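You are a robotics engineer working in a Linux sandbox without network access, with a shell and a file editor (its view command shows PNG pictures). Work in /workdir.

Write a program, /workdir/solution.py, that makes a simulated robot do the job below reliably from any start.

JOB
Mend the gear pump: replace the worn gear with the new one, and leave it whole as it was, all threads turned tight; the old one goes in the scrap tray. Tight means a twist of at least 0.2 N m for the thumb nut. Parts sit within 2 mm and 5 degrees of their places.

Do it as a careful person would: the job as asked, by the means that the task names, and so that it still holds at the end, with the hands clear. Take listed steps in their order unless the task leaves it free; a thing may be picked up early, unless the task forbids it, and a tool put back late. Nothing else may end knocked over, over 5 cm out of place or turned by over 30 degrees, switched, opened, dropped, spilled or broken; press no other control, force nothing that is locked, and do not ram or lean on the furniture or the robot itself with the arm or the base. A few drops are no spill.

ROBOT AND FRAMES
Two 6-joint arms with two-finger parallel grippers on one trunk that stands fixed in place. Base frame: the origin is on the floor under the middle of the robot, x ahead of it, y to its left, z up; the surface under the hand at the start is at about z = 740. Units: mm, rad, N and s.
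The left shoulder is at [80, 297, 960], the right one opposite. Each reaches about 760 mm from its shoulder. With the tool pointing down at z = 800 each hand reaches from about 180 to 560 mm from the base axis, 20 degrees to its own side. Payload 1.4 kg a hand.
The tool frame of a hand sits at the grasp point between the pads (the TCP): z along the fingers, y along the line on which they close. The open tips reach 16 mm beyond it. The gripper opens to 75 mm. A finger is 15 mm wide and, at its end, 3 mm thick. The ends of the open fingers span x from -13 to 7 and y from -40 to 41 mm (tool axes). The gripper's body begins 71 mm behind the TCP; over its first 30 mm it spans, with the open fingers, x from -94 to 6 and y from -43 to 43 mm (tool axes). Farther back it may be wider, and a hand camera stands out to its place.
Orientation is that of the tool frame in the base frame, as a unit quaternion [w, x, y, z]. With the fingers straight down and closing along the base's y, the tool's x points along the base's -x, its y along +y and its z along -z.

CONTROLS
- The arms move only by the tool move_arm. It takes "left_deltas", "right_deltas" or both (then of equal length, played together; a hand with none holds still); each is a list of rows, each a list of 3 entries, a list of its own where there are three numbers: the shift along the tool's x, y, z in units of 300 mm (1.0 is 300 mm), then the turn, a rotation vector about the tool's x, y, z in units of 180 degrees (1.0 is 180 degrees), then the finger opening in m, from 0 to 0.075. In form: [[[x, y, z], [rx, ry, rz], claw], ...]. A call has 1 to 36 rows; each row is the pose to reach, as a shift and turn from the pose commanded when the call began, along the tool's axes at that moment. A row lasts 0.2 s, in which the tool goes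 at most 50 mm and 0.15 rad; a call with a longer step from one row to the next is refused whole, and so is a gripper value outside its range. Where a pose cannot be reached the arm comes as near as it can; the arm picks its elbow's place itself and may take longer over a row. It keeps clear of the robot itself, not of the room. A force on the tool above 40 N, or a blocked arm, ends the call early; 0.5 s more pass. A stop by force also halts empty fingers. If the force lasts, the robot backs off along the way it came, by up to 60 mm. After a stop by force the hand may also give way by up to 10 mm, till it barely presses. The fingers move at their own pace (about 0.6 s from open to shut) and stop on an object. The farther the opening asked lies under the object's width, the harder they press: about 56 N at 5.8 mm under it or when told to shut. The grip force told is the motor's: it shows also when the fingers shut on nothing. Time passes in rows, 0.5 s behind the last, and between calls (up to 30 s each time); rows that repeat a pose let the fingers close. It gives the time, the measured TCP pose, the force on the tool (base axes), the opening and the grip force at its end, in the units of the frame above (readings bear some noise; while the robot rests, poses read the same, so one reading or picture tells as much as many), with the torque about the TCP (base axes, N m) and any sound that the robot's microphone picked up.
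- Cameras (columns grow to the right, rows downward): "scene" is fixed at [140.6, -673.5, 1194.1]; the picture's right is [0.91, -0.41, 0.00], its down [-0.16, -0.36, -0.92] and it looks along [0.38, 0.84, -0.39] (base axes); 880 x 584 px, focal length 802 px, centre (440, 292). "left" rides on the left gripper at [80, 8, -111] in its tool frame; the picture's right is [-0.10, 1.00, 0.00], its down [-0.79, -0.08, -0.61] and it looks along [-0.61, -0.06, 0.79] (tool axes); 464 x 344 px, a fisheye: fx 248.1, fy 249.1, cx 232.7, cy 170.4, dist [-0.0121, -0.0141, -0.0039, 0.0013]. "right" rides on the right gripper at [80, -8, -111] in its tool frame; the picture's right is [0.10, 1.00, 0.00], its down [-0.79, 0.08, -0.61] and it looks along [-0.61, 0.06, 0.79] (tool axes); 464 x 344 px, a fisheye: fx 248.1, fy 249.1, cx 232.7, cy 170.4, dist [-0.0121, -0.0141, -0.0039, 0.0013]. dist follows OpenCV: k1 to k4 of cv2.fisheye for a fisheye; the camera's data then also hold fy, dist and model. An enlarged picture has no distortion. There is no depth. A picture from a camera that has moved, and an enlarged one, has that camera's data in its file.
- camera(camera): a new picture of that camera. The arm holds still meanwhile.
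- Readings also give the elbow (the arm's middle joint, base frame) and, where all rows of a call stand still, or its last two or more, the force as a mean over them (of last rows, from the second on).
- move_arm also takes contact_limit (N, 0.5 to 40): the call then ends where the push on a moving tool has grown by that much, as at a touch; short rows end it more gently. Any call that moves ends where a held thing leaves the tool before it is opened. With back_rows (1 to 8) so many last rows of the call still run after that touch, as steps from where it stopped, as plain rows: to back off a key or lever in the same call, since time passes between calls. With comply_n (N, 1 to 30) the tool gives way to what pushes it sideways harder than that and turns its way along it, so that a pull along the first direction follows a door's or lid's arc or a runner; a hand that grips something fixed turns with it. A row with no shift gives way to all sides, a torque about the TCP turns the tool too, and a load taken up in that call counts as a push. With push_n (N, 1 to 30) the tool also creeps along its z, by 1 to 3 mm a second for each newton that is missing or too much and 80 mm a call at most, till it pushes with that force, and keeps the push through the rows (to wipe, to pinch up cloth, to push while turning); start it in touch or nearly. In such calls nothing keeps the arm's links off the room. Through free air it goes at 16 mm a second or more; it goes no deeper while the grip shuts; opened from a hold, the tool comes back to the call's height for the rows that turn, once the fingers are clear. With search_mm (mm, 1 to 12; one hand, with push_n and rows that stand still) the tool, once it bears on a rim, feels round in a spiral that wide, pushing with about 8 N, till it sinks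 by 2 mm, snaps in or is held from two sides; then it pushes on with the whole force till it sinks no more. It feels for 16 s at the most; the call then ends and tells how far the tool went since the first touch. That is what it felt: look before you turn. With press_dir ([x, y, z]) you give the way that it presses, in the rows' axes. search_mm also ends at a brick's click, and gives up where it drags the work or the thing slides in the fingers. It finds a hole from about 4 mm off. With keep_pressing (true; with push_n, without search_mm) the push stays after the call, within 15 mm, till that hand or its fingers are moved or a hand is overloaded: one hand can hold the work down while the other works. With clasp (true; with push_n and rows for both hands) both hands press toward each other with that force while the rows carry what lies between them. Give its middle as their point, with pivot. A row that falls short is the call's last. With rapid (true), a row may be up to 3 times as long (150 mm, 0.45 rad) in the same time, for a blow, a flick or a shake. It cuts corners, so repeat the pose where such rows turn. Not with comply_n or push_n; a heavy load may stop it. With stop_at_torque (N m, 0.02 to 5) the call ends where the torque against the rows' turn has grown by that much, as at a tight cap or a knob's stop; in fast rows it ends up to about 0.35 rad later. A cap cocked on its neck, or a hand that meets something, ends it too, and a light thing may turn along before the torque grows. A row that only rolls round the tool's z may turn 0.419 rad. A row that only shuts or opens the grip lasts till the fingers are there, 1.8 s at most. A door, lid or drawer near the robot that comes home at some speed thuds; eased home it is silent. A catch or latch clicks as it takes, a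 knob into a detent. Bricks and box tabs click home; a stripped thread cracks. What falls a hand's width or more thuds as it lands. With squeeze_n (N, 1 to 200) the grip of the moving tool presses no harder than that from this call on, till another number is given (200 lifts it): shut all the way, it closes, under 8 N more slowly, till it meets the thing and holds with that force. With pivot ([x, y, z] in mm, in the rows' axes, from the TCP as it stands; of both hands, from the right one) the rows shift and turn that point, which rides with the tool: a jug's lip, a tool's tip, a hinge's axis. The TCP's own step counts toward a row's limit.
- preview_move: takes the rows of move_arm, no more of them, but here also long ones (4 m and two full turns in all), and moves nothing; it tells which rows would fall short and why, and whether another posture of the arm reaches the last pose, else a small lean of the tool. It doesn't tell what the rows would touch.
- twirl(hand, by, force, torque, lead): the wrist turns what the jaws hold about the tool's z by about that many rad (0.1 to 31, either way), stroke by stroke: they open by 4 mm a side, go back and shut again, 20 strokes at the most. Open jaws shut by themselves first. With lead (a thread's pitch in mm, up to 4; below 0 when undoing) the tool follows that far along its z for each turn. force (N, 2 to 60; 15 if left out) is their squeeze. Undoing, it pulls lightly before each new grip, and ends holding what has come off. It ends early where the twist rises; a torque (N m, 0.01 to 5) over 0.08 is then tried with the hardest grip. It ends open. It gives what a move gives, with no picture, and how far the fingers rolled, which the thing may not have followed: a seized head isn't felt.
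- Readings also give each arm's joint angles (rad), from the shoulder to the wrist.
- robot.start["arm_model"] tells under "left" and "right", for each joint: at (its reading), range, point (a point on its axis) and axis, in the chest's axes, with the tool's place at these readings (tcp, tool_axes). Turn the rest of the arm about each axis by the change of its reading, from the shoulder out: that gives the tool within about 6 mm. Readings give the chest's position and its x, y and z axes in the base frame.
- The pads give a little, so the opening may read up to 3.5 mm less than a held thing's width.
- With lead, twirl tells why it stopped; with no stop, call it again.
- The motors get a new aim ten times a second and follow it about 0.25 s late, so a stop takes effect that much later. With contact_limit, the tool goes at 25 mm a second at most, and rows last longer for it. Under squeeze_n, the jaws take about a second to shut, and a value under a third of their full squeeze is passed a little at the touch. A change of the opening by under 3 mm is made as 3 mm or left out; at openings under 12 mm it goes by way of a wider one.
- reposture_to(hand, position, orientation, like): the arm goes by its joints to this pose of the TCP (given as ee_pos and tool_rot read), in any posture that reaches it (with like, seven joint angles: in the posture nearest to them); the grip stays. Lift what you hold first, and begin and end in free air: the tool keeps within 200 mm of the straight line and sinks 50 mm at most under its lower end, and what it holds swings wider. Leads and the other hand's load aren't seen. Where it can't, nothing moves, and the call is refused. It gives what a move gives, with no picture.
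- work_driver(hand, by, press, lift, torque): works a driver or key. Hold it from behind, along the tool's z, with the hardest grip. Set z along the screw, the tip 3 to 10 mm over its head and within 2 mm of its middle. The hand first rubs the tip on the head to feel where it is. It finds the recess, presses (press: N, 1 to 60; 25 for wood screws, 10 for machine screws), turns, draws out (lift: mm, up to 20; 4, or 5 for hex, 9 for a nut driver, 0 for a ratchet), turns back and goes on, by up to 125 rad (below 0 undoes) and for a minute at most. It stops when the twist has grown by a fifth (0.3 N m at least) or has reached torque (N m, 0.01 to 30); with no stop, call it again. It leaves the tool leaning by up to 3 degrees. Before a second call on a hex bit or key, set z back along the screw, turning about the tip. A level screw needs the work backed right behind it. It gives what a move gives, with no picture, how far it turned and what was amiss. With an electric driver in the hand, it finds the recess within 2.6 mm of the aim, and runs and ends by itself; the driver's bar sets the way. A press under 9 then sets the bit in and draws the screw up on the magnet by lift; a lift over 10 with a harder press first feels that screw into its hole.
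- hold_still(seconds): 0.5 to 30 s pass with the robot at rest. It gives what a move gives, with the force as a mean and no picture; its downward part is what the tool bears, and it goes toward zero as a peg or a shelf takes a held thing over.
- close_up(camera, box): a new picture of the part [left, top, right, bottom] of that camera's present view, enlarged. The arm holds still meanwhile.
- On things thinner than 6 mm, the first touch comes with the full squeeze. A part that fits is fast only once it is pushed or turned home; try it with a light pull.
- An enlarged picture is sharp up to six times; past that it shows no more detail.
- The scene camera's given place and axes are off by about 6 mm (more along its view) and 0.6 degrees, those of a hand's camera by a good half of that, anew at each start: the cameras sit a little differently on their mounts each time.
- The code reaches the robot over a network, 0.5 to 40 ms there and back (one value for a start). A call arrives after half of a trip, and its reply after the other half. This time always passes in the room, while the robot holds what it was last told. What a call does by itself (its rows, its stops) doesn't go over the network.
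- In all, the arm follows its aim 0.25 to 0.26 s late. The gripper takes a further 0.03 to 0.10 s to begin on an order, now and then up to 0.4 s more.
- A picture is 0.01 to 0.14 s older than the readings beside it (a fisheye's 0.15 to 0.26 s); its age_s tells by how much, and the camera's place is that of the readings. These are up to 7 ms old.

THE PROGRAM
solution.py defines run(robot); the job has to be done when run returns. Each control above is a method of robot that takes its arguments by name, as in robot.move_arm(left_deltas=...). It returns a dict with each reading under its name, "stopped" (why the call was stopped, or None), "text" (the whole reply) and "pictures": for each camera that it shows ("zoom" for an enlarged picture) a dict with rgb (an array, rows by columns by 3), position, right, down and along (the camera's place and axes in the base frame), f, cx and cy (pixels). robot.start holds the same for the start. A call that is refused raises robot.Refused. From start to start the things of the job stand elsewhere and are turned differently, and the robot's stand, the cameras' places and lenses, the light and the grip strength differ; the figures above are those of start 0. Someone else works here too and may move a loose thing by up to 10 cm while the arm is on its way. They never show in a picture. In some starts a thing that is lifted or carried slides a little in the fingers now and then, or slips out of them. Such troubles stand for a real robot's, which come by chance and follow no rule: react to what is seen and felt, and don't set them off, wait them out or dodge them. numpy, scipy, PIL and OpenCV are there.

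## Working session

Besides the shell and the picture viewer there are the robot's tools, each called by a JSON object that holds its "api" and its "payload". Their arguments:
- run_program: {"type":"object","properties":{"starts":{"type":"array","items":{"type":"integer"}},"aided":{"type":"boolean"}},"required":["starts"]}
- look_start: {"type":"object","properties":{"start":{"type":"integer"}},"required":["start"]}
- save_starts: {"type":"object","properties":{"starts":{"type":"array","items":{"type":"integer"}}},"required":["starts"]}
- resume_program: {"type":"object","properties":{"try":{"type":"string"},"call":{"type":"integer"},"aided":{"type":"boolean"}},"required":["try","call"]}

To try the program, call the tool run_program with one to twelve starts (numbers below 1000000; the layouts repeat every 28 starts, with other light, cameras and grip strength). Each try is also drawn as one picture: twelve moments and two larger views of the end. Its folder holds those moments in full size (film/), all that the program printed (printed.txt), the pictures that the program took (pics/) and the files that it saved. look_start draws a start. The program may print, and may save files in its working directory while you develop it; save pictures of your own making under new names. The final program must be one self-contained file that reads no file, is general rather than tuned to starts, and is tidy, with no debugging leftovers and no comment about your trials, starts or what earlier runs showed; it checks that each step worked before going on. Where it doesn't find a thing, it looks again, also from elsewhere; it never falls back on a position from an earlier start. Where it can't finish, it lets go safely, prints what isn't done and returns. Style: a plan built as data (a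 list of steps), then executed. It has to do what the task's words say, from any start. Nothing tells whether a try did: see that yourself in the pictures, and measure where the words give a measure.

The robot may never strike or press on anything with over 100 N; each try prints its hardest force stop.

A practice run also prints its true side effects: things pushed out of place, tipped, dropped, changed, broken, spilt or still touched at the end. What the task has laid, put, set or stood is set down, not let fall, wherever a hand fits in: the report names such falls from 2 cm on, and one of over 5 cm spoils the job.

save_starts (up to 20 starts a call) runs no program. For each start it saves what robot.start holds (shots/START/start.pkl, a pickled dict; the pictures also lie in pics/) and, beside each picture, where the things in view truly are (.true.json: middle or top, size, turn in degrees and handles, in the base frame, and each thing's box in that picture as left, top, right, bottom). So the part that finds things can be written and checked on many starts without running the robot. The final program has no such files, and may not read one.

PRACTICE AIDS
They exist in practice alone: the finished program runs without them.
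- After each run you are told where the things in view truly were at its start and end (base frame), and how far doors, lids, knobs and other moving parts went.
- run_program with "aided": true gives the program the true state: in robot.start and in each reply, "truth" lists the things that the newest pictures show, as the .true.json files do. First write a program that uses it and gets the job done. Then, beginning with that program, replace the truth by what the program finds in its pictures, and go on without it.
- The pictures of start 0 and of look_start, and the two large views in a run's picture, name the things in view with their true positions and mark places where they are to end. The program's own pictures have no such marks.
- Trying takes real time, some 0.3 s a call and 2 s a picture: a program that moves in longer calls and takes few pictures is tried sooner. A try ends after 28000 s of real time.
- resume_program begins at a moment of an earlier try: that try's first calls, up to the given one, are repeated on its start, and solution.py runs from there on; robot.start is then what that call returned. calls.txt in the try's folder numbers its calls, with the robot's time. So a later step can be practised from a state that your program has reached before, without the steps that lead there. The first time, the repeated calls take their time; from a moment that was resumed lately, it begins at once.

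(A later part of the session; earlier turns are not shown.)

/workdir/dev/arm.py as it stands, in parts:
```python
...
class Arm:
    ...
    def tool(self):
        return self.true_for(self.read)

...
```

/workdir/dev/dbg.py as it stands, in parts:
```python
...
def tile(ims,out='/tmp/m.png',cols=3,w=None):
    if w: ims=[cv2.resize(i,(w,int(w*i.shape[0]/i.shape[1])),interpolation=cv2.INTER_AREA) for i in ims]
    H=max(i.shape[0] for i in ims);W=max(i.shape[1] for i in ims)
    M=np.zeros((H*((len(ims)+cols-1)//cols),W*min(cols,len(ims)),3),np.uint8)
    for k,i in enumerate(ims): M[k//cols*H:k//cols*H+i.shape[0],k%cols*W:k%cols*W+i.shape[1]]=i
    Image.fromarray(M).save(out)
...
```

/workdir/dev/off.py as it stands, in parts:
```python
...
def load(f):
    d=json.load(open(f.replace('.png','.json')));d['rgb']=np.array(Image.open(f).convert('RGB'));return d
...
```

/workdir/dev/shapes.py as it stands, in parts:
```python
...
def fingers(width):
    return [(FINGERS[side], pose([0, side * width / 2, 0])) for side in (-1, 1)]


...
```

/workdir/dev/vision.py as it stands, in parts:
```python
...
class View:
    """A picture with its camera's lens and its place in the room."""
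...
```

```bash
cd /workdir/dev; cat geo.py shapes.py
```

```text
import numpy as np
import cv2
from scipy.spatial.transform import Rotation

UP = np.array([0.0, 0.0, 1.0])
TABLE = 740.0


def turn(vector):
    return Rotation.from_rotvec(vector).as_matrix()


def turn_vector(matrix):
    return Rotation.from_matrix(matrix).as_rotvec()


def pose(position=(0, 0, 0), axes=None):
    result = np.eye(4)
    result[:3, 3] = position
    if axes is not None:
        result[:3, :3] = axes
    return result


def upright(position, yaw=0.0):
    return pose(position, turn([0, 0, yaw]))


def inverse(frame):
    return pose(-frame[:3, :3].T @ frame[:3, 3], frame[:3, :3].T)


def apply(frame, points):
    return np.asarray(points, float) @ frame[:3, :3].T + frame[:3, 3]


def shifted(frame, shift):
    return pose(frame[:3, 3] + shift, frame[:3, :3])


def raised(frame, rise):
    return shifted(frame, rise * UP)


def cross(a, b):
    return np.array([a[1] * b[2] - a[2] * b[1], a[2] * b[0] - a[0] * b[2], a[0] * b[1] - a[1] * b[0]])


def unit(vector):
    vector = np.asarray(vector, float)
    return vector / (np.linalg.norm(vector, axis=-1, keepdims=True) + 1e-12)


def yaw_of(frame):
    return np.arctan2(frame[1, 0] - frame[0, 1], frame[0, 0] + frame[1, 1])


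def tilt_of(frame):
    return np.degrees(np.arccos(np.clip(frame[2, 2], -1, 1)))


def wrap(angle, period=2 * np.pi):
    return (angle + period / 2) % period - period / 2


# ---------------------------------------------------------------- shapes

def arc(x, y, radius, start=0, end=360):
    angles = np.radians(np.linspace(start, end, max(4, int(abs(end - start) / 10)), endpoint=end - start != 360))
    return np.c_[x + radius * np.cos(angles), y + radius * np.sin(angles)]


def mirrored(quarter):
    half = np.vstack([quarter, (quarter * [-1, 1])[::-1]])
    return np.vstack([half, -half])


def rounded_box(half_x, half_y, radius):
    return mirrored(arc(half_x - radius, half_y - radius, radius, 0, 90))


class Shape:
    """A rigid thing: the edges that a picture shows of it, and the room that it fills."""

    def __init__(self, low, high, centre):
        self.box = np.array([low, high], float)
        self.low = self.box[0] - 1
        self.grid = np.zeros(np.ceil(np.array(high) - self.low + 2).astype(int)[::-1], np.uint8)
        self.centre = np.array(centre, float)
        self.radius = np.linalg.norm(np.maximum(np.array(high) - self.centre, self.centre - low))
        self.points, self.tangents, self.rods = np.zeros((0, 3)), np.zeros((0, 3)), []

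    def line(self, corners, spacing=2.0):
        corners = np.asarray(corners, float)
        steps = np.diff(corners, axis=0)
        run = np.r_[0, np.cumsum(np.linalg.norm(steps, axis=1))]
        count = max(2, int(run[-1] / spacing))
        at = (np.arange(count) + 0.5) * run[-1] / count
        self.points = np.vstack([self.points, np.stack([np.interp(at, run, c) for c in corners.T], 1)])
        self.tangents = np.vstack([self.tangents, unit(steps[np.searchsorted(run, at) - 1])])

    def ring(self, outline, z, spacing=2.0):
        closed = np.vstack([outline, outline[:1]])
        self.line(np.c_[closed, np.full(len(closed), z)], spacing)

    def fill(self, outline, z0, z1, value=1):
        layer = np.zeros(self.grid.shape[1:], np.uint8)
        cv2.fillPoly(layer, [np.round((outline - self.low[:2]) * 16).astype(np.int32)], 1, shift=4)
        if value:
            layer = cv2.erode(layer, cv2.getStructuringElement(cv2.MORPH_CROSS, (3, 3)))
        margin = 0.9 if value else -0.9
        heights = self.low[2] + np.arange(len(self.grid))
        for k in np.flatnonzero((heights >= z0 + margin - 1) & (heights <= z1 - margin)):
            self.grid[k][layer > 0] = value

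    def rod(self, x, y, radius, z0, z1):
        self.fill(arc(x, y, radius), z0, z1)
        self.rods.append((x, y, radius, z0, z1))

    def edges(self, eye):
        """Points and tangents of the edges, with the outlines of round parts as seen from eye."""
        points, tangents = [self.points], [self.tangents]
        for x, y, radius, z0, z1 in self.rods:
            heights = np.arange(z0 + 1, z1 - 0.5, 1.2)
            away = np.hypot(eye[0] - x, eye[1] - y)
            if away > 2 * radius:
                for side in (-1, 1):
                    angle = np.arctan2(eye[1] - y, eye[0] - x) + side * np.arccos(radius / away)
                    points.append([[x + radius * np.cos(angle), y + radius * np.sin(angle), z] for z in heights])
                    tangents.append(np.tile(UP, (len(heights), 1)))
        return np.vstack(points), np.vstack(tangents)

    def distance(self, points):
        """How far the points lie from the box around the shape."""
        beyond = np.abs(points - self.box.mean(0)) - np.ptp(self.box, axis=0) / 2
        return np.linalg.norm(np.maximum(beyond, 0), axis=-1) + np.minimum(beyond.max(-1), 0)

    def contains(self, points):
        cell = np.rint(points - self.low).astype(np.int32)
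        inside = np.all((cell >= 0) & (cell < self.grid.shape[::-1]), axis=-1)
        cell = cell[inside]
        inside[inside] = self.grid[cell[:, 2], cell[:, 1], cell[:, 0]] > 0
        return inside

    def hides(self, points, eye):
        """Which of the points (in this shape's frame) it hides from the eye."""
        way = unit(eye - points)
        nearest = np.sum((self.centre - points) * way, 1)
        chord = self.radius ** 2 - np.sum((points + way * nearest[:, None] - self.centre) ** 2, 1)
        half = np.sqrt(np.maximum(chord, 0))
        near = (chord > 0) & (nearest + half > 1.5)
        hidden = np.zeros(len(points), bool)
        if near.any():
            first = np.maximum(nearest - half, 1.5)[near]
            depths = first[:, None] + np.arange(0, min(2 * self.radius, 130), 1.5)
            hidden[near] = self.contains(points[near, None] + depths[..., None] * way[near, None]).any(1)
        return hidden


STUDS = [(-27, -46), (27, -46), (27, 46), (-27, 46)]
BORES = [(0, -18), (0, 18)]
OUTLINE = mirrored(np.vstack([[[28.0, 28.5]], arc(27, 46, 9.5, -28, 118), [[10.3, 46.1]]]))
TOOTH = [(13.8, -2.1), (16, -2.35), (18, -1.95), (20.9, -0.6), (20.9, 0.6), (18, 1.95), (16, 2.35), (13.8, 2.1)]
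TEETH = np.vstack([np.array(TOOTH) @ turn([0, 0, k * np.pi / 6])[:2, :2].T for k in range(12)])


def make_housing():
    shape = Shape((-55, -80, 0), (55, 80, 72), (0, 0, 30))
    base = rounded_box(54.7, 79.7, 2)
    shape.fill(base, 0, 6)
    shape.ring(base, 5.6, 3)
    for x in (-44, 44):
        for y in (-69, 69):
            shape.ring(arc(x, y, 5.2), 8, 2)
    shape.fill(OUTLINE, 6, 42)
    shape.ring(OUTLINE, 41.7, 3)
    for x, y in STUDS:
        shape.rod(x, y, 3, 42, 69.5)
        shape.ring(arc(x, y, 2), 70, 1)
    for x, y in BORES:
        shape.fill(arc(x, y, 22), 22, 42, 0)
        pocket = arc(x, y, 22.1, -54.5, 234.5) if y > 0 else arc(x, y, 22.1, 125.5, 414.5)
        shape.line(np.c_[pocket, np.full(len(pocket), 41.9)], 2.5)
    for z in np.arange(10, 34):
        for side in (-1, 1):
            shape.fill(rounded_box(12, np.sqrt(13 ** 2 - (z - 21.5) ** 2), 1) + [40 * side, 0], z, z + 1.8)
    return shape


def make_plate():
    shape = Shape((-37, -56, 0), (37, 56, 8), (0, 0, 4))
    shape.fill(OUTLINE, 0, 8)
    shape.ring(OUTLINE, 7.7, 2.5)
    shape.ring(OUTLINE, 0.3, 3)
    for (x, y), radius in [(stud, 3.7) for stud in STUDS] + [(bore, 6.4) for bore in BORES]:
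        shape.fill(arc(x, y, radius), 0, 8, 0)
        shape.ring(arc(x, y, radius), 7.8, 1.2)
    return shape


def make_cover():
    shape = Shape((-37, -56, 0), (37, 56, 22), (0, 0, 8))
    boss = rounded_box(12.6, 30.6, 12.6)
    shape.fill(OUTLINE, 0, 8)
    shape.fill(boss, 8, 22)
    shape.ring(OUTLINE, 7.7, 2.5)
    shape.ring(OUTLINE, 0.3, 3)
    shape.ring(boss, 21.7, 2)
    shape.ring(rounded_box(13, 31, 13), 8.1, 2)
    for x, y in STUDS:
        shape.fill(arc(x, y, 3.7), 0, 8, 0)
        shape.ring(arc(x, y, 3.9), 7.8, 1.2)
    return shape


def make_nut():
    shape = Shape((-13, -13, 0), (13, 13, 24), (0, 0, 18))
    shape.rod(0, 0, 7.5, 0, 15)
    shape.rod(0, 0, 12.7, 15, 24)
    shape.ring(arc(0, 0, 12.5), 23.8, 1.5)
    shape.ring(arc(0, 0, 3.4), 24, 1.0)
    shape.ring(arc(0, 0, 12.7), 15.2, 1.5)
    shape.ring(arc(0, 0, 7.4), 0.3, 1.0)
    return shape


def make_gear():
    shape = Shape((-22, -22, 0), (22, 22, 55), (0, 0, 24))
    shape.fill(TEETH, 11, 31)
    shape.rod(0, 0, 6, 0, 11)
    shape.rod(0, 0, 6, 31, 54)
    for z in (11.1, 30.9):
        shape.ring(TEETH, z, 1.8)
    for z, radius in ((0.5, 5.6), (11, 6), (31, 6), (54.6, 5.6)):
        shape.ring(arc(0, 0, radius), z, 1.2)
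    for x, y in arc(0, 0, 20.9)[::3]:
        shape.line([[x, y, 12], [x, y, 30]], 3)
    return shape


def make_tray():
    shape = Shape((-66, -51, 0), (66, 51, 28), (0, 0, 20))
    outer, inner = rounded_box(64.7, 49.7, 12), rounded_box(62.2, 47.2, 9.5)
    shape.fill(outer, 0, 28)
    shape.fill(inner, 4, 28, 0)
    for outline, z in ((outer, 27.6), (inner, 27.6), (outer, 0.8)):
        shape.ring(outline, z, 3)
    return shape


def make_holder():
    shape = Shape((-96, -26, 0), (96, 26, 18), (0, 0, 12))
    outline = rounded_box(94.8, 24.8, 4)
    shape.fill(outline, 0, 18)
    for z in (0.4, 17.7):
        shape.ring(outline, z, 3)
    for x in (-70, 0, 70):
        shape.ring(arc(x, 0, 7), 18, 2)
    return shape


HOUSING, PLATE, COVER, NUT = make_housing(), make_plate(), make_cover(), make_nut()
GEAR, TRAY, HOLDER = make_gear(), make_tray(), make_holder()


def make_finger(side):
    """The room that a finger fills, in tool axes, with its pad on y = 0."""
    shape = Shape((-95, -27, -72), (9, 27, 18), (-15, 0, -20))
    for z in np.arange(-72, 17):
        back = np.interp(z, [-52, -28, -4, 7, 16], [-94, -40, -21.5, -13.5, -5.5])
        outer = np.interp(z, [-54, -31, -11.6, 16], [24, 15.8, 7.7, 3]) + 1.5
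        shape.fill(np.array([[8.3, -1.5], [8.3, outer], [back, outer], [back, -1.5]]) * [1, side], z, z + 1.8)
    return shape


def make_open_tips():
    """The outline of the wide open fingers as the hand's own camera sees it."""
    shape = Shape((-1, -1, 9), (1, 1, 11), (0, 0, 10))
    for side in (-1, 1):
        for corners, spacing in [([[6.5, 15.8, -31], [6.5, 7.7, -11.6], [6.5, 5.9, -1.3], [6.5, 2.95, 14.8]], 1.2),
                                 ([[6.5, 2.9, 15.1], [6.5, 2.3, 15.9], [6.5, 1.5, 15.9], [6.5, 0, 15]], 0.4),
                                 ([[6.5, 0, 15], [-4, 0, 15.1], [-12, 0, 7.1], [-20, 0, -4]], 1.5)]:
            shape.line((np.array(corners) + [0, 37.5, 0]) * [1, side, 1], spacing)
    return shape


FINGERS, OPEN_TIPS = {side: make_finger(side) for side in (-1, 1)}, make_open_tips()


def fingers(width):
    return [(FINGERS[side], pose([0, side * width / 2, 0])) for side in (-1, 1)]


def box_points(low, high, counts):
    return np.stack(np.meshgrid(*[np.linspace(*ends) for ends in zip(low, high, counts)]), -1).reshape(-1, 3)


def hand_points(opening):
    """Points on the outside of the hand, in tool axes; those of its body and camera lie a little beyond it."""
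    points = [box_points((-98, -52, -100), (12, 52, -50), (6, 6, 2)), box_points((55, -32, -140), (106, 32, -88), (3, 4, 3))]
    for z, back, outer in ((16, -4, 3), (7, -12, 4.5), (-4, -20, 6.5), (-16, -29, 10), (-28, -38, 15), (-40, -64, 19), (-52, -90, 24)):
        finger = box_points((back, opening / 2, z), (6.5, opening / 2 + outer, z), (int(3 - back / 10), 2, 1))
        points += [finger, finger * [1, -1, 1]]
    return np.vstack(points)
```

```bash
cd /workdir/dev; cat vision.py arm.py
```

```text
# ---------------------------------------------------------------- pictures

class View:
    """A picture with its camera's lens and its place in the room."""

    def __init__(self, picture, place):
        self.rgb, self.place = picture.get("rgb"), place
        self.focal = np.array([picture["f"], picture.get("fy", picture["f"])], float)
        self.middle = np.array([picture["cx"], picture["cy"]], float)
        self.dist = picture.get("dist")
        self.eye = place[:3, 3]
        self.tensors = {}

    def bend(self, angle):
        return 1 + sum(k * angle ** (2 * n + 2) for n, k in enumerate(self.dist))

    def project(self, points):
        local = (np.asarray(points, float) - self.eye) @ self.place[:3, :3]
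        if self.dist is None:
            return local[..., :2] / np.maximum(local[..., 2:], 1) * self.focal + self.middle
        off = np.linalg.norm(local[..., :2], axis=-1, keepdims=True) + 1e-9
        angle = np.minimum(np.arctan2(off, local[..., 2:]), 1.5)
        return local[..., :2] / off * angle * self.bend(angle) * self.focal + self.middle

    def rays(self, pixels):
        flat = (np.asarray(pixels, float) - self.middle) / self.focal
        if self.dist is None:
            local = np.concatenate([flat, np.ones_like(flat[..., :1])], -1)
        else:
            angle = off = np.linalg.norm(flat, axis=-1, keepdims=True) + 1e-9
            for _ in range(6):
                angle = off / self.bend(angle)
            local = np.concatenate([flat / off * np.sin(angle), np.cos(angle)], -1)
        return unit(local) @ self.place[:3, :3].T

    def at_height(self, pixels, z):
        rays = self.rays(pixels)
        return self.eye + rays * (z - self.eye[2]) / np.minimum(rays[..., 2:], -1e-3)

    def shows(self, pixels, margin=3):
        height, width = self.rgb.shape[:2]
        return np.all((pixels > margin) & (pixels < [width - 1 - margin, height - 1 - margin]), -1)

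    def scale(self, point):
        """Pixels to the millimetre at a point."""
        return self.focal[0] / np.linalg.norm(point - self.eye)

    def tensor(self, blur):
        if blur not in self.tensors:
            smooth = cv2.GaussianBlur(np.sqrt(self.rgb.astype(np.float32) + 12) * 24, (0, 0), blur)
            smooth += 0.7 * (smooth - smooth.mean(2, keepdims=True))
            gx, gy = (cv2.Sobel(smooth, cv2.CV_32F, *order, ksize=3) * (blur / 8) for order in ((1, 0), (0, 1)))
            self.tensors[blur] = np.dstack([(gx * gx - gy * gy).mean(2), (2 * gx * gy).mean(2)])
        return self.tensors[blur]

    def edge_strength(self, pixels, normals, blur):
        """How sharply the colour changes along the normals, and only along them."""
        values = sample(self.tensor(blur), pixels)
        nx, ny = normals[..., 0], normals[..., 1]
        return np.sqrt(np.maximum(values[..., 0] * (nx * nx - ny * ny) + values[..., 1] * 2 * nx * ny, 0))


def sample(image, pixels):
    grid = (np.asarray(pixels) - 0.5).astype(np.float32).reshape(-1, pixels.shape[-2], 2)
    values = cv2.remap(image, grid, None, cv2.INTER_LINEAR)
    return values.reshape(pixels.shape[:-1] + image.shape[2:])


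def visible_edges(view, parts, frame, blockers):
    """The edge points of parts (pairs of shape and pose within frame) that the view can see, in that frame."""
    eye = apply(inverse(frame), view.eye)
    points, tangents = [], []
    for shape, place in parts:
        own, along = shape.edges(apply(inverse(place), eye))
        points.append(apply(place, own))
        tangents.append(along @ place[:3, :3].T)
    points, tangents = np.vstack(points), np.vstack(tangents)
    world = apply(frame, points)
    seen = view.shows(view.project(world))
    for shape, place in [(shape, frame @ place) for shape, place in parts] + list(blockers):
        back = inverse(place)
        seen[seen] = ~shape.hides(apply(back, world[seen]), apply(back, view.eye))
    return points[seen], tangents[seen]


def image_edges(view, frame, points, tangents):
    pixels = view.project(apply(frame, points))
    along = unit(view.project(apply(frame, points + 0.2 * tangents)) - pixels)
    return pixels, along[..., ::-1] * [1, -1]


def nudged(frame, change, centre):
    """The frame shifted by change[:3] and turned by change[3:] about its point centre (room axes)."""
    axes = turn(change[3:]) @ frame[:3, :3]
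    return pose(apply(frame, centre) + change[:3] - axes @ centre, axes)


def edge_candidates(view, pixels, normals, reach, blur, keep=5):
    offsets = np.arange(-np.ceil(reach) - 1, np.ceil(reach) + 1.5)
    strength = view.edge_strength(pixels[:, None] + offsets[:, None] * normals[:, None], normals[:, None], blur)
    before, here, after = strength[:, :-2], strength[:, 1:-1], strength[:, 2:]
    peak = (here > before) & (here >= after)
    weight = np.where(peak, here ** 2 / (here ** 2 + 3.0 ** 2) * np.minimum(1, 0.6 + here / 40), 0)
    where = offsets[1:-1] + np.where(peak, 0.5 * (after - before) / (2 * here - before - after + 1e-6), 0)
    best = np.argsort(-weight, 1)[:, :keep]
    return np.take_along_axis(where, best, 1), np.take_along_axis(weight, best, 1)


class Fit:
    def __init__(self, frame, score=0.0, count=0, centre=None, information=None):
        self.frame, self.score, self.count, self.centre, self.information = frame, score, count, centre, information


def align(views, parts, frame, prior, spread, blockers=(), widths=(2.5, 1.2, 0.6, 0.35)):
    """Moves frame till the parts' edges lie on the edges in the views.

    prior is the expected frame and spread its doubt (three shifts in mm, three turns in degrees).
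    The score tells which share of the visible edge points found an edge.
    """
    centre = np.mean([apply(place, shape.centre) for shape, place in parts], 0)
    stiffness = np.diag(1 / np.r_[spread[:3], np.radians(spread[3:])] ** 2)
    fit = Fit(frame)
    for stage, width in enumerate(widths):
        if stage % 2 == 0:
            edges = [visible_edges(view, parts, frame, blockers) for view in views]
        slopes, places, weights, blurs = [], [], [], []
        for view, (points, tangents) in zip(views, edges):
            if len(points) < 5:
                continue
            scale = view.scale(apply(frame, centre))
            pixels, normals = image_edges(view, frame, points, tangents)
            moved = [view.project(apply(nudged(frame, step, centre), points)) for step in np.eye(6) * 1e-3]
            slopes.append(np.sum((np.array(moved) - pixels) * normals, 2).T * 1e3 / scale)
            blur = 1.0 if scale < 4 else 1.6
            where, weight = edge_candidates(view, pixels, normals, max(3 * width * scale, 4), blur)
            places.append(where / scale)
            weights.append(weight)
            blurs.append(np.full((len(points), 1), 0.5 / scale))
        if not slopes:
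            return Fit(frame)
        slopes, places, weights, blurs = (np.vstack(item) for item in (slopes, places, weights, blurs))
        drift = np.r_[apply(frame, centre) - apply(prior, centre), turn_vector(frame[:3, :3] @ prior[:3, :3].T)]
        change = np.zeros(6)
        for sigma in width * np.array([1, 1, 0.9, 0.8, 0.7, 0.7]):
            variance = sigma ** 2 + blurs ** 2
            match = weights * np.exp(-(places - (slopes @ change)[:, None]) ** 2 / (2 * variance))
            share = match / (match.sum(1, keepdims=True) + 0.15) / (variance * 6)
            information = slopes.T @ (slopes * share.sum(1, keepdims=True))
            change = np.linalg.solve(information + stiffness, slopes.T @ (share * places).sum(1) - stiffness @ drift)
        frame = nudged(frame, change, centre)
        near = np.exp(-(places - (slopes @ change)[:, None]) ** 2 / (2 * (0.4 ** 2 + blurs ** 2)))
        fit = Fit(frame, float((weights * near).max(1).mean()), len(slopes), centre, information)
    return fit


def best_shifts(view, parts, frame, reach, blockers=(), step=1.5, keep=3):
    """The level shifts of frame, within reach, at which its edges best meet the view's: (score, frame) pairs."""
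    points, tangents = visible_edges(view, parts, frame, blockers)
    if len(points) < 10:
        return []
    pick = np.linspace(0, len(points) - 1, min(len(points), 160)).astype(int)
    _, normals = image_edges(view, frame, points[pick], tangents[pick])
    world = apply(frame, points[pick])
    line = np.arange(-np.ceil(reach / step), np.ceil(reach / step) + 1) * step
    shifts = np.stack(np.meshgrid(line, line, [0.0]), -1).reshape(-1, 3)
    blur = float(np.clip(np.round(0.6 * step * view.scale(world.mean(0))), 1, 6))
    strength = view.edge_strength(view.project(world + shifts[:, None]), normals, blur)
    scores = (strength / (strength + 4)).mean(1).reshape(len(line), -1).astype(np.float32)
    peaks = np.flatnonzero(scores >= cv2.dilate(scores, np.ones((5, 5), np.uint8)))
    return [(scores.flat[k], shifted(frame, shifts[k])) for k in peaks[np.argsort(-scores.flat[peaks])][:keep]]


def search(views, parts, guesses, reach, spread, blockers=(), step=1.5, tries=4, widths=(2.5, 1.2, 0.6, 0.35)):
    """The best fit near any of the guessed frames."""
    starts = [item for guess in guesses for item in best_shifts(views[0], parts, guess, reach, blockers, step)]
    starts.sort(key=lambda item: -item[0])
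    fits = [align(views, parts, frame, frame, spread, blockers, widths) for _, frame in starts[:tries]]
    return max(fits, key=lambda fit: fit.score, default=Fit(guesses[0]))


# ---------------------------------------------------------------- arms

class Trouble(Exception):
    """Something did not go as planned."""


def tool_pose(point, yaw, pitch=0.0, depth=0.0):
    """The tool pointing down at a point, depth beyond its TCP, with the wrist tipped by pitch to its camera's side."""
    axes = turn([0, 0, yaw]) @ turn([0, -pitch, 0]) @ np.diag([-1.0, 1.0, -1.0])
    return pose(point - depth * axes[:, 2], axes)


def difference(to, since):
    return np.r_[to[:3, 3] - since[:3, 3], turn_vector(to[:3, :3] @ since[:3, :3].T)]


def displaced(frame, change):
    return pose(frame[:3, 3] + change[:3], turn(change[3:]) @ frame[:3, :3])


def nearest_on(way, frame):
    """The pose on a way of poses that is nearest to frame."""
    weights, poses = np.array([1, 1, 1, 60, 60, 60]) ** 2, []
    for start, end in zip(way, way[1:]):
        step = difference(end, start)
        share = (difference(frame, start) * weights) @ step / ((step * weights) @ step + 1e-9)
        poses.append(displaced(start, np.clip(share, 0, 1) * step))
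    return min(poses, key=lambda item: difference(frame, item) ** 2 @ weights)


class Arm:
    """One arm. Its motors' readings are off from the true pose; sights of a landmark correct them.

    The error has lasting offsets and a passing play, each of the six joints and of the place, and
    three entries for the landmark's own place and yaw. The trim makes up for sag and friction.
    """

    OFFSETS = np.r_[np.radians([0.7, 1.0, 1.2, 2.5, 2.0, 4.0]), 4.0, 4.0, 5.0]
    PLAY = np.r_[np.radians([0.15, 0.1, 0.15, 0.4, 0.3, 0.3]), 0.5, 0.5, 0.5]

    def __init__(self, robot, side):
        self.robot, self.side = robot, side
        self.sign = 1 if side == "left" else -1
        self.base = np.array([60.0, 300.0 * self.sign, robot.start["chest position"][2]])
        right, along = unit([-0.098 * self.sign, 0.9952, 0]), unit([-0.6093, -0.06 * self.sign, 0.7907])
        self.mount = pose([80.5, 8 * self.sign, -110.5], np.c_[right, np.cross(along, right), along])
        self.lens = robot.start["pictures"][side]
        self.take_readings(robot.start)
        self.command, self.opening = self.read, min(self.width, 75.0)
        self.trim = self.bare_trim = np.zeros(6)
        self.held = self.hold = self.landmark = None
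        self.error = np.zeros(21)
        self.doubt = np.diag(np.r_[self.OFFSETS, self.PLAY, 0, 0, 0] ** 2)
        self.seen_from = self.read
        self.learn(self.sensitivity(self.read, self.read[:3, 3]), np.zeros(6), np.diag([6.0, 6, 6, 9, 9, 9]) ** 2)

    def take_readings(self, reply):
        w, *xyz = reply[self.side + "_tool_rot"]
        self.read = pose(reply[self.side + "_ee_pos"], Rotation.from_quat([*xyz, w]).as_matrix())
        self.force = np.array(reply[self.side + "_force"], float)
        self.torque = np.array(reply[self.side + "_torque"], float)
        self.width = float(reply[self.side + "_gripper_width"])

    def links(self, read):
        """Axes and points of the joints at a pose, and how far (mm) that pose lies within the arm's limits."""
        x, _, z = read[:3, :3].T
        wrist = read[:3, 3] - 44 * x - 166.4 * z
        out = unit((wrist - self.base) * [1, 1, 0])
        across = cross(UP, out)
        swing = unit(cross(z, across))
        pitch = wrist - 74 * cross(across, swing)
        shoulder = self.base + 20 * out
        span = np.linalg.norm(pitch - shoulder)
        slope = np.arctan2((pitch - shoulder) @ UP, (pitch - shoulder) @ out)
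        slope += np.arccos(np.clip((264 ** 2 + span ** 2 - 252.3 ** 2) / (2 * 264 * span), -1, 1))
        elbow = shoulder + 264 * (np.cos(slope) * out + np.sin(slope) * UP)
        bend = np.arctan2(cross(pitch - elbow, wrist - pitch) @ across, (pitch - elbow) @ (wrist - pitch)) - 0.24
        roll = np.arctan2(cross(x, -swing) @ z, -x @ swing)
        slack = min(516.3 - span, span - 150, (1.536 - abs(bend)) * 150, (2.059 - abs(roll)) * 100)
        axes, points = [UP, across, across, across, swing, z], [self.base, shoulder, elbow, pitch, wrist, wrist]
        return np.array(axes), np.array(points), slack

    def sensitivity(self, read, point):
        axes, points, _ = self.links(read)
        slopes = np.hstack([np.vstack([np.cross(axes, point - points).T, axes.T]), np.eye(6, 3)])
        return np.hstack([slopes, slopes, np.zeros((6, 3))])

    def true_for(self, read):
        return displaced(read, self.sensitivity(read, read[:3, 3]) @ self.error)

    def read_for(self, true):
        read = true
        for _ in range(3):
            read = displaced(true, -self.sensitivity(read, read[:3, 3]) @ self.error)
        return read

    @property
    def tool(self):
        return self.true_for(self.read)

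    @property
    def aim(self):
        return self.true_for(displaced(self.command, -self.trim))

    def slack(self, true):
        return self.links(self.read_for(true))[2]

    def bearing(self, point):
        return np.arctan2(point[1] - self.base[1], point[0] - self.base[0])

    def heading(self, frame):
        """The hand's yaw, counted within the range of its wrist."""
        middle = self.bearing(frame[:3, 3])
        return middle + wrap(np.arctan2(-frame[0, 1], frame[1, 1]) - middle)

    def within_reach(self, true, margin=5):
        inward = unit((self.base - true[:3, 3]) * [1, 1, 0])
        tries = (shifted(true, inward * step) for step in range(0, 300, 6))
        return next((item for item in tries if self.slack(item) > margin), true)

    def learn(self, slopes, miss, noise):
        moved = difference(self.read, self.seen_from)
        kept = np.exp(-(np.linalg.norm(moved[:3]) + 200 * np.linalg.norm(moved[3:])) / 400 - 0.15)
        fade = np.r_[np.ones(9), np.full(9, kept), np.ones(3)]
        self.doubt = self.doubt * np.outer(fade, fade) + np.diag(np.r_[np.zeros(9), self.PLAY ** 2, 0, 0, 0] * (1 - fade ** 2))
        miss = miss + slopes @ (self.error * (1 - fade))
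        gain = self.doubt @ slopes.T @ np.linalg.inv(slopes @ self.doubt @ slopes.T + noise)
        self.error = self.error * fade + gain @ miss
        self.doubt = self.doubt - gain @ slopes @ self.doubt
        self.seen_from = self.read

    def set_landmark(self, frame):
        self.landmark = upright([*frame[:2, 3], TABLE], yaw_of(frame))
        self.doubt[18:, :] = self.doubt[:, 18:] = 0
        self.doubt[18:, 18:] = np.diag([40.0, 40.0, 0.3]) ** 2

    def anchor(self, fit):
        """Corrects the arm, and the landmark's place, from a fit of the landmark."""
        point = apply(fit.frame, fit.centre)
        miss = np.r_[apply(self.landmark, fit.centre) - point, difference(self.landmark, fit.frame)[3:]]
        noise = np.linalg.inv(fit.information + np.eye(6) * 1e-3) + np.diag(np.r_[0.1, 0.1, 0.15, [0.002] * 3] ** 2)
        slopes = self.sensitivity(self.read, point)
        slopes[[0, 1, 5], [18, 19, 20]] = -1
        self.learn(slopes, miss, noise)
        x, y, yaw = self.error[18:]
        self.landmark = nudged(self.landmark, np.array([x, y, 0, 0, 0, yaw]), fit.centre)
        self.error[18:] = 0

    def send(self, commands, opening=None, **options):
        """Plays poses of the motors, one a row; returns why they were cut short, if they were."""
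        self.opening = self.opening if opening is None else float(np.clip(opening, 0, 75))
        for first in range(0, len(commands), 36):
            way = [self.command] + commands[first:first + 36]
            steps = [inverse(self.command) @ command for command in way[1:]]
            rows = [[list(step[:3, 3] / 300), list(turn_vector(step[:3, :3]) / np.pi), self.opening / 1000] for step in steps]
            reply = self.robot.move_arm(**{self.side + "_deltas": rows}, **options)
            self.take_readings(reply)
            if reply["stopped"] or "approached as far as" in reply["text"]:
                log('   STOP', self.side, short(reply)[:330])  #DEV
                self.command = nearest_on(way, displaced(self.read, self.trim))
                return reply["stopped"] or "out of reach"
            self.command = way[-1]
        return None

    def way(self, start, end, pace=30, depth=0, swing=0.14):
        """True poses, a row apart, that take the point at depth along a straight line."""
        points = [apply(frame, [0, 0, depth]) for frame in (start, end)]
        yaws = [self.heading(frame) for frame in (start, end)]
        tips = [turn([0, 0, -yaw]) @ frame[:3, :3] for yaw, frame in zip(yaws, (start, end))]
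        tipping = turn_vector(tips[1] @ tips[0].T)
        angle = np.hypot(yaws[1] - yaws[0], np.linalg.norm(tipping))
        count = int(np.ceil(max(np.linalg.norm(points[1] - points[0]) / pace, angle / swing, 1e-3)))
        poses = []
        for share in np.arange(1, count + 1) / count:
            axes = turn([0, 0, yaws[0] + share * (yaws[1] - yaws[0])]) @ turn(share * tipping) @ tips[0]
            poses.append(pose(points[0] + share * (points[1] - points[0]) - depth * axes[:, 2], axes))
        return poses

    def move(self, *targets, opening=None, pace=30, depth=0, swing=0.14, **options):
        poses = [self.aim]
        for target in targets:
            poses += self.way(poses[-1], target, pace, depth, swing)
        rows = [displaced(self.read_for(frame), self.trim) for frame in poses[1:]]
        return self.send(rows + rows[-1:], opening, **options)

    def settle(self, *targets, within=1.5, height=2.0, tries=5, **options):
        """Moves through free air and works off what sag and friction leave of the way."""
        stopped = self.move(*targets, **options)
        goal = self.read_for(targets[-1])
        for count in range(tries + 1):
            miss = difference(goal, self.read)
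            near = max(np.linalg.norm(miss[:2]), np.linalg.norm(miss[3:]) * 50) < within and abs(miss[2]) < height
            if stopped or near or count == tries:
                break
            self.trim = self.trim + 0.7 * miss / max(1, np.linalg.norm(miss[:3]) / 25, np.linalg.norm(miss[3:]) / 0.1)
            stopped = self.send([displaced(goal, self.trim)])
        if not near: log('   unsettled', count, dd(miss), 'trim', dd(self.trim))  #DEV
        return stopped

    def pause(self, seconds=0.5):
        self.take_readings(self.robot.hold_still(seconds=seconds))

    def grip(self, opening):
        return self.send([self.command], opening)

    def wide_view(self):
        return View(self.robot.camera(camera=self.side)["pictures"][self.side], self.tool @ self.mount)

    def close_view(self, points, margin):
        """An enlarged picture of some points in the room, with a margin (mm) about them."""
        place = self.tool @ self.mount
        lens = View(self.lens, place)
        pixels, border = lens.project(points), margin * lens.scale(points.mean(0))
        size = np.array(lens.rgb.shape[1::-1])
        low = np.clip(pixels.min(0) - border, 0, size - 40)
        high = np.clip(pixels.max(0) + border, low + 40, size)
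        return View(self.robot.close_up(camera=self.side, box=[*map(int, low), *map(int, high)])["pictures"]["zoom"], place)

    def fingers(self):
        return [(shape, self.tool @ place) for shape, place in fingers(self.width)]

    def calibrate(self):
        """Finds how the camera sits on its mount from the open fingertips; returns how well they were seen."""
        view = self.close_view(apply(self.tool, OPEN_TIPS.points), 10)
        view = View({"rgb": view.rgb, "f": view.focal[0], "cx": view.middle[0], "cy": view.middle[1]}, self.mount)
        fit = search([view], [(OPEN_TIPS, pose())], [pose()], 16, [6, 6, 6, 0.2, 0.2, 0.2], step=1)
        if fit.score > 0.6:
            self.mount = inverse(fit.frame) @ self.mount
        log('calibrate', self.side, round(fit.score, 2), self.mount[:3, 3])  #DEV
        return fit.score > 0.6
```

```bash
cd /workdir/dev; cat dbg.py log.py x.py env.py; cat /tmp/e.py
```

```text
from PIL import Image
def overlay(view,parts,frame,blockers=(),up=2,color=(255,0,255)):
    im=cv2.resize(view.rgb,None,fx=up,fy=up,interpolation=cv2.INTER_CUBIC)
    p,t=visible_edges(view,parts,frame,blockers)
    for u,v in view.project(apply(frame,p))*up: cv2.circle(im,(int(u*8-4),int(v*8-4)),8,color,-1,cv2.LINE_AA,3)
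    return im
def tile(ims,out='/tmp/m.png',cols=3,w=None):
    if w: ims=[cv2.resize(i,(w,int(w*i.shape[0]/i.shape[1])),interpolation=cv2.INTER_AREA) for i in ims]
    H=max(i.shape[0] for i in ims);W=max(i.shape[1] for i in ims)
    M=np.zeros((H*((len(ims)+cols-1)//cols),W*min(cols,len(ims)),3),np.uint8)
    for k,i in enumerate(ims): M[k//cols*H:k//cols*H+i.shape[0],k%cols*W:k%cols*W+i.shape[1]]=i
    Image.fromarray(M).save(out)
def given(pic):
    u,_,v=np.linalg.svd(np.array([pic['right'],pic['down'],pic['along']]).T)
    return pose(pic['position'],u@v)
np.set_printoptions(precision=2,suppress=True,linewidth=200)

import time,pickle,os
_log=open('log.txt','w')
def log(*a): print(*a,file=_log,flush=True)
def short(r): return ' | '.join(l for l in r['text'].split('\n') if not l.startswith(('left_','right_','chest','t:')) and 'joints allow' not in l)
def dd(d): return np.r_[d[:3],np.degrees(d[3:])]
class Counting:
    def __init__(s,robot,n=0): s.r=robot;s.n=n;s.start=robot.start;s.Refused=robot.Refused;s.last=robot.start
    def __getattr__(s,name):
        if name.startswith('__'): raise AttributeError(name)
        f=getattr(s.r,name)
        def g(**k):
            s.n+=1;s.last=f(**k);return s.last
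        return g
def freeze(arm): return {k:v for k,v in arm.__dict__.items() if k!='robot'}
def thaw(robot,d):
    a=Arm.__new__(Arm);a.__dict__.update(d);a.robot=robot;return a
def mark(robot,L,R,**more):
    pickle.dump(dict(n=robot.n,L=freeze(L),R=freeze(R),**more),open(f'state{robot.n}.pkl','wb'));log('MARK',robot.n,robot.last.get('t'))
def restore(robot,run,n):
    d=pickle.load(open(f'/workdir/runs/{run}/state{n}.pkl','rb'));robot=Counting(robot,n)
    return robot,thaw(robot,d['L']),thaw(robot,d['R']),d
NUTS=[(NUT,pose([x,y,58])) for x,y in STUDS]
BODY=[(HOUSING,pose()),(PLATE,pose([0,0,42])),(COVER,pose([0,0,50]))]
import os
_d='/workdir/dev/'
for _f in ('geo','shapes','vision','arm','dbg','off'): exec(open(_d+_f+'.py').read())
def truth(s,cam='scene'):
    d=json.load(open(f'/workdir/shots/{s}/pics/000_{cam}.true.json'))
    return d if isinstance(d,list) else d.get('things',d)
def alltruth(s):
    T={}
    for c in ('scene','left','right'):
        for o in truth(s,c): T[o['name']]=o
    return T
def rect(view,x0,x1,y0,y1,res=2,z=740):
    xs=np.arange(x1,x0,-res);ys=np.arange(y1,y0,-res)
    P=np.stack(np.meshgrid(ys,xs),-1)[...,::-1];P=np.dstack([P,np.full(P.shape[:2],z)])
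    uv=view.project(P);im=sample(view.rgb,uv)
    im[((P-view.eye)@view.place[:3,2])<=0]=0
    return im
def loadv(f):
    rgb,fo,mid,place,tool,width=pickle.load(open(f,'rb'))
    v=View(dict(rgb=rgb,f=fo[0],fy=fo[1],cx=mid[0],cy=mid[1]),place);v.tool=tool;v.width=width
    v.block=[(s,tool@p) for s,p in fingers(width)];return v
def big(v,k=2): return cv2.resize(v.rgb,None,fx=k,fy=k,interpolation=cv2.INTER_CUBIC)
def keep(v,arm,tag):
    pickle.dump(dict(rgb=v.rgb,focal=v.focal,middle=v.middle,dist=v.dist,place=v.place,tool=arm.tool,read=arm.read,width=arm.width),open(f'{tag}.pkl','wb'))
def run(robot):
    L=Arm(robot,'left');R=Arm(robot,'right');D=np.radians
    T={o['name']:o for o in robot.start['truth']};P=pose([*T['pump cover']['centre'][:2],740])
    R.move(tool_pose([260,-330,980],0,D(15)),opening=75);R.pause();R.calibrate()
    L.move(tool_pose([290,420,980],0,D(15)),opening=75);L.pause();L.calibrate()
    for k,y in enumerate((300,120)):
        L.move(tool_pose([320,y,1000],0,D(10)),opening=0);L.pause();keep(L.wide_view(),L,f'first{k}')
    parts=BODY+NUTS;L.set_landmark(shifted(P,[5,5,0]));pts=box_points((-55,-80,0),(55,80,82),(2,2,2))
    for k,(d,y) in enumerate((([-50,0,170],0),([-40,70,130],-1.1),([-40,-70,130],.9),([-20,0,120],0))):
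        L.move(L.within_reach(tool_pose(apply(L.landmark,d),y,D(15))),opening=75);L.pause()
        v=L.close_view(apply(L.landmark,pts),25 if k==0 else 5);keep(v,L,f'pump{k}')
        fit=search([v],parts,[L.landmark@upright([0,0,0],a) for a in ((-.1,0,.1) if k==0 else (0,))],36 if k==0 else 14,[8,8,8,4,4,4],L.fingers(),step=2,widths=(4,2.5,1.5,1,0.6,0.35))
        b=L.tool;L.anchor(fit);log(f'sight {fit.score:.2f} {fit.count} corr',dd(difference(L.tool,b)),'pump off',dd(difference(L.landmark,P)))
    L.move(raised(L.tool,60),opening=0)
    for k,(x,y,yaw) in enumerate(((260,450,0),(260,250,0),(260,50,0),(260,-120,0),(400,-30,0),(420,150,0),(420,350,0))):
        L.move(L.within_reach(tool_pose([x,y,1000],yaw,D(5))));L.pause();keep(L.wide_view(),L,f'wide{k}')
```

{"api": "run_program", "payload": {"starts": [0,7,23], "aided": true}}

```text
start 0: the program ran to its end; ended at 52 s after 46 calls; force stops 0; side effects: none; picture: runs/014_start0/film.png
truly, at the start (base frame, mm): new gear middle [500.0, 56.0, 768.0], turned -120.0 degrees; beige wear plate middle [438.0, 230.0, 786.0], turned -90.0 degrees; pump cover middle [438.0, 230.0, 801.0], turned -90.0 degrees; thumb nut middle [411.0, 276.0, 810.0], turned -90.0 degrees; thumb nut middle [465.0, 276.0, 810.0], turned -90.0 degrees; thumb nut middle [411.0, 184.0, 810.0], turned -90.0 degrees; thumb nut middle [465.0, 184.0, 810.0], turned -90.0 degrees; scrap top [538.0, -150.0, 744.0], turned -90.0 degrees; gear holder middle [418.0, 10.0, 749.0], turned -90.0 degrees; scrap tray middle [538.0, -150.0, 754.0], turned -90.0 degrees; leaflet middle [685.0, 147.0, 873.0], turned -90.0 degrees
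truly, at the end (base frame, mm): new gear middle [500.0, 56.0, 768.0], turned -120.0 degrees; beige wear plate middle [438.0, 230.0, 786.0], turned -90.0 degrees; pump cover middle [438.0, 230.0, 801.0], turned -90.0 degrees; thumb nut middle [411.0, 276.0, 810.0], turned -90.0 degrees; thumb nut middle [465.0, 276.0, 810.0], turned -90.0 degrees; thumb nut middle [411.0, 184.0, 810.0], turned -90.0 degrees; thumb nut middle [465.0, 184.0, 810.0], turned -90.0 degrees; scrap top [538.0, -150.0, 744.0], turned -90.0 degrees; green lead middle [359.0, -488.0, 743.0]; green plug middle [477.0, -462.0, 747.0], turned -90.0 degrees; green plug middle [477.0, -514.0, 747.0], turned -90.0 degrees; leaflet middle [685.0, 147.0, 873.0], turned -90.0 degrees; yellow plug middle [474.0, -566.0, 747.0], turned -90.0 degrees; scrap tray middle [538.0, -150.0, 754.0], turned -90.0 degrees; gear holder middle [418.0, 10.0, 749.0], turned -90.0 degrees

start 7: the program ran to its end; ended at 52 s after 46 calls; force stops 0; side effects: none; picture: runs/014_start7/film.png
truly, at the start (base frame, mm): new gear middle [288.0, 190.0, 759.0], turned 2.0 degrees; beige wear plate middle [438.0, 280.0, 786.0], turned -90.0 degrees; pump cover middle [438.0, 280.0, 801.0], turned -90.0 degrees; thumb nut middle [411.0, 326.0, 810.0], turned -90.0 degrees; thumb nut middle [465.0, 326.0, 810.0], turned -90.0 degrees; thumb nut middle [411.0, 234.0, 810.0], turned -90.0 degrees; thumb nut middle [465.0, 234.0, 810.0], turned -90.0 degrees; scrap top [538.0, -100.0, 744.0], turned -90.0 degrees; gear holder middle [368.0, 74.0, 749.0], turned -89.0 degrees; leaflet middle [650.0, 286.0, 873.0], turned -82.0 degrees; scrap tray middle [538.0, -100.0, 754.0], turned -90.0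 degrees
truly, at the end (base frame, mm): new gear middle [288.0, 190.0, 759.0], turned 2.0 degrees; beige wear plate middle [438.0, 280.0, 786.0], turned -90.0 degrees; pump cover middle [438.0, 280.0, 801.0], turned -90.0 degrees; thumb nut middle [411.0, 326.0, 810.0], turned -90.0 degrees; thumb nut middle [465.0, 326.0, 810.0], turned -90.0 degrees; thumb nut middle [411.0, 234.0, 810.0], turned -90.0 degrees; thumb nut middle [465.0, 234.0, 810.0], turned -90.0 degrees; scrap top [538.0, -100.0, 744.0], turned -90.0 degrees; green lead middle [359.0, -438.0, 743.0]; leaflet middle [650.0, 286.0, 873.0], turned -82.0 degrees; green plug middle [477.0, -412.0, 747.0], turned -90.0 degrees; green plug middle [477.0, -464.0, 747.0], turned -90.0 degrees; yellow plug middle [474.0, -516.0, 747.0], turned -90.0 degrees; gear holder middle [368.0, 74.0, 749.0], turned -89.0 degrees; scrap tray middle [538.0, -100.0, 754.0], turned -90.0 degrees

start 23: the program ran to its end; ended at 53 s after 46 calls; force stops 0; side effects: none; picture: runs/014_start23/film.png
truly, at the start (base frame, mm): new gear middle [464.0, -16.0, 765.0], turned 11.0 degrees; beige wear plate middle [438.0, 180.0, 786.0], turned -90.0 degrees; pump cover middle [438.0, 180.0, 801.0], turned -90.0 degrees; thumb nut middle [411.0, 226.0, 810.0], turned -90.0 degrees; thumb nut middle [465.0, 226.0, 810.0], turned -90.0 degrees; thumb nut middle [411.0, 134.0, 810.0], turned -90.0 degrees; thumb nut middle [465.0, 134.0, 810.0], turned -90.0 degrees; scrap top [538.0, -200.0, 744.0], turned -90.0 degrees; gear holder middle [391.0, -36.0, 749.0], turned -119.0 degrees; leaflet middle [638.0, 159.0, 873.0], turned -80.0 degrees; scrap tray middle [538.0, -200.0, 754.0],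 turned -90.0 degrees
truly, at the end (base frame, mm): new gear middle [464.0, -16.0, 765.0], turned 11.0 degrees; beige wear plate middle [438.0, 180.0, 786.0], turned -90.0 degrees; pump cover middle [438.0, 180.0, 801.0], turned -90.0 degrees; thumb nut middle [411.0, 226.0, 810.0], turned -90.0 degrees; thumb nut middle [465.0, 226.0, 810.0], turned -90.0 degrees; thumb nut middle [411.0, 134.0, 810.0], turned -90.0 degrees; thumb nut middle [465.0, 134.0, 810.0], turned -90.0 degrees; scrap top [538.0, -200.0, 744.0], turned -90.0 degrees; green lead middle [358.0, -538.0, 743.0]; leaflet middle [638.0, 159.0, 873.0], turned -80.0 degrees; green plug middle [477.0, -512.0, 747.0], turned -90.0 degrees; scrap tray middle [538.0, -200.0, 754.0], turned -90.0 degrees; green plug middle [477.0, -564.0, 747.0], turned -90.0 degrees; gear holder middle [391.0, -36.0, 749.0], turned -119.0 degrees; yellow plug middle [474.0, -616.0, 747.0], turned -90.0 degrees
```

```bash
cd /workdir; for s in 0 7 23; do cat runs/014_start$s/log.txt; done
cat >> dev/env.py <<'E'
def loadd(f):
    d=pickle.load(open(f,'rb'))
    v=View(dict(rgb=d['rgb'],f=d['focal'][0],fy=d['focal'][1],cx=d['middle'][0],cy=d['middle'][1],dist=d['dist']),d['place']);v.tool=d['tool'];v.width=d['width']
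    v.block=[(s,v.tool@p) for s,p in fingers(v.width)];return v
E
cat > /tmp/a.py <<'E'
exec(open('/workdir/dev/env.py').read())
s=7
vs=[loadd(f'/workdir/runs/014_start{s}/{n}.pkl') for n in ['first0','first1']+[f'wide{k}' for k in range(7)]]
tile([v.rgb for v in vs],cols=3)
E
python /tmp/a.py
```

```text
calibrate right 0.83 [  83.53   -6.05 -116.33]
calibrate left 0.95 [  81.82    7.89 -109.08]
sight 0.62 1191 corr [-1.21  1.46  1.75  0.78  0.42 -0.69] pump off [-0.47  2.26  0.    0.    0.    1.25]
sight 0.64 1148 corr [ 0.94  0.49  0.57  0.23 -0.57 -1.57] pump off [-0.78  1.25  0.    0.    0.   -0.51]
sight 0.63 1082 corr [-0.55  0.36 -0.8  -0.43 -0.02  0.56] pump off [-1.56  0.94  0.    0.    0.   -0.21]
sight 0.55 1037 corr [-0.43 -1.09 -0.06 -0.03  0.14 -0.32] pump off [-1.75  1.19  0.    0.    0.   -0.11]
calibrate right 0.89 [  85.26   -7.67 -110.93]
calibrate left 0.9 [  77.9     7.27 -112.65]
sight 0.63 1162 corr [-14.9   -0.59  -4.14  -1.22   5.88   0.45] pump off [-12.84  -3.81   0.     0.     0.    -3.24]
sight 0.63 1143 corr [-2.47  2.18 -0.15  0.55  0.84  3.43] pump off [-12.44  -0.16   0.     0.     0.     0.15]
sight 0.65 1085 corr [-3.62  1.08  0.28 -0.5   0.09 -0.1 ] pump off [-16.    -2.07   0.     0.     0.    -0.12]
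sight 0.57 1039 corr [ 0.18 -1.4  -0.57  0.1   0.08 -0.01] pump off [-16.3   -1.16   0.     0.     0.     0.11]
calibrate right 0.85 [  84.49   -6.68 -118.22]
calibrate left 0.96 [  78.78   11.96 -108.12]
sight 0.61 1186 corr [-2.9   3.24  0.93  1.62  1.05 -1.34] pump off [-2.39  2.32  0.    0.    0.    0.19]
sight 0.63 1136 corr [ 1.73  0.8   0.63  0.22 -0.56 -0.97] pump off [-2.43  1.04  0.    0.    0.   -1.19]
sight 0.63 1077 corr [-1.28  0.5  -1.06 -0.53  0.22  0.67] pump off [-3.02  0.86  0.    0.    0.   -0.7 ]
sight 0.56 1036 corr [-0.02 -1.27 -0.25  0.19  0.09 -0.41] pump off [-3.27  1.3   0.    0.    0.   -0.6 ]
```

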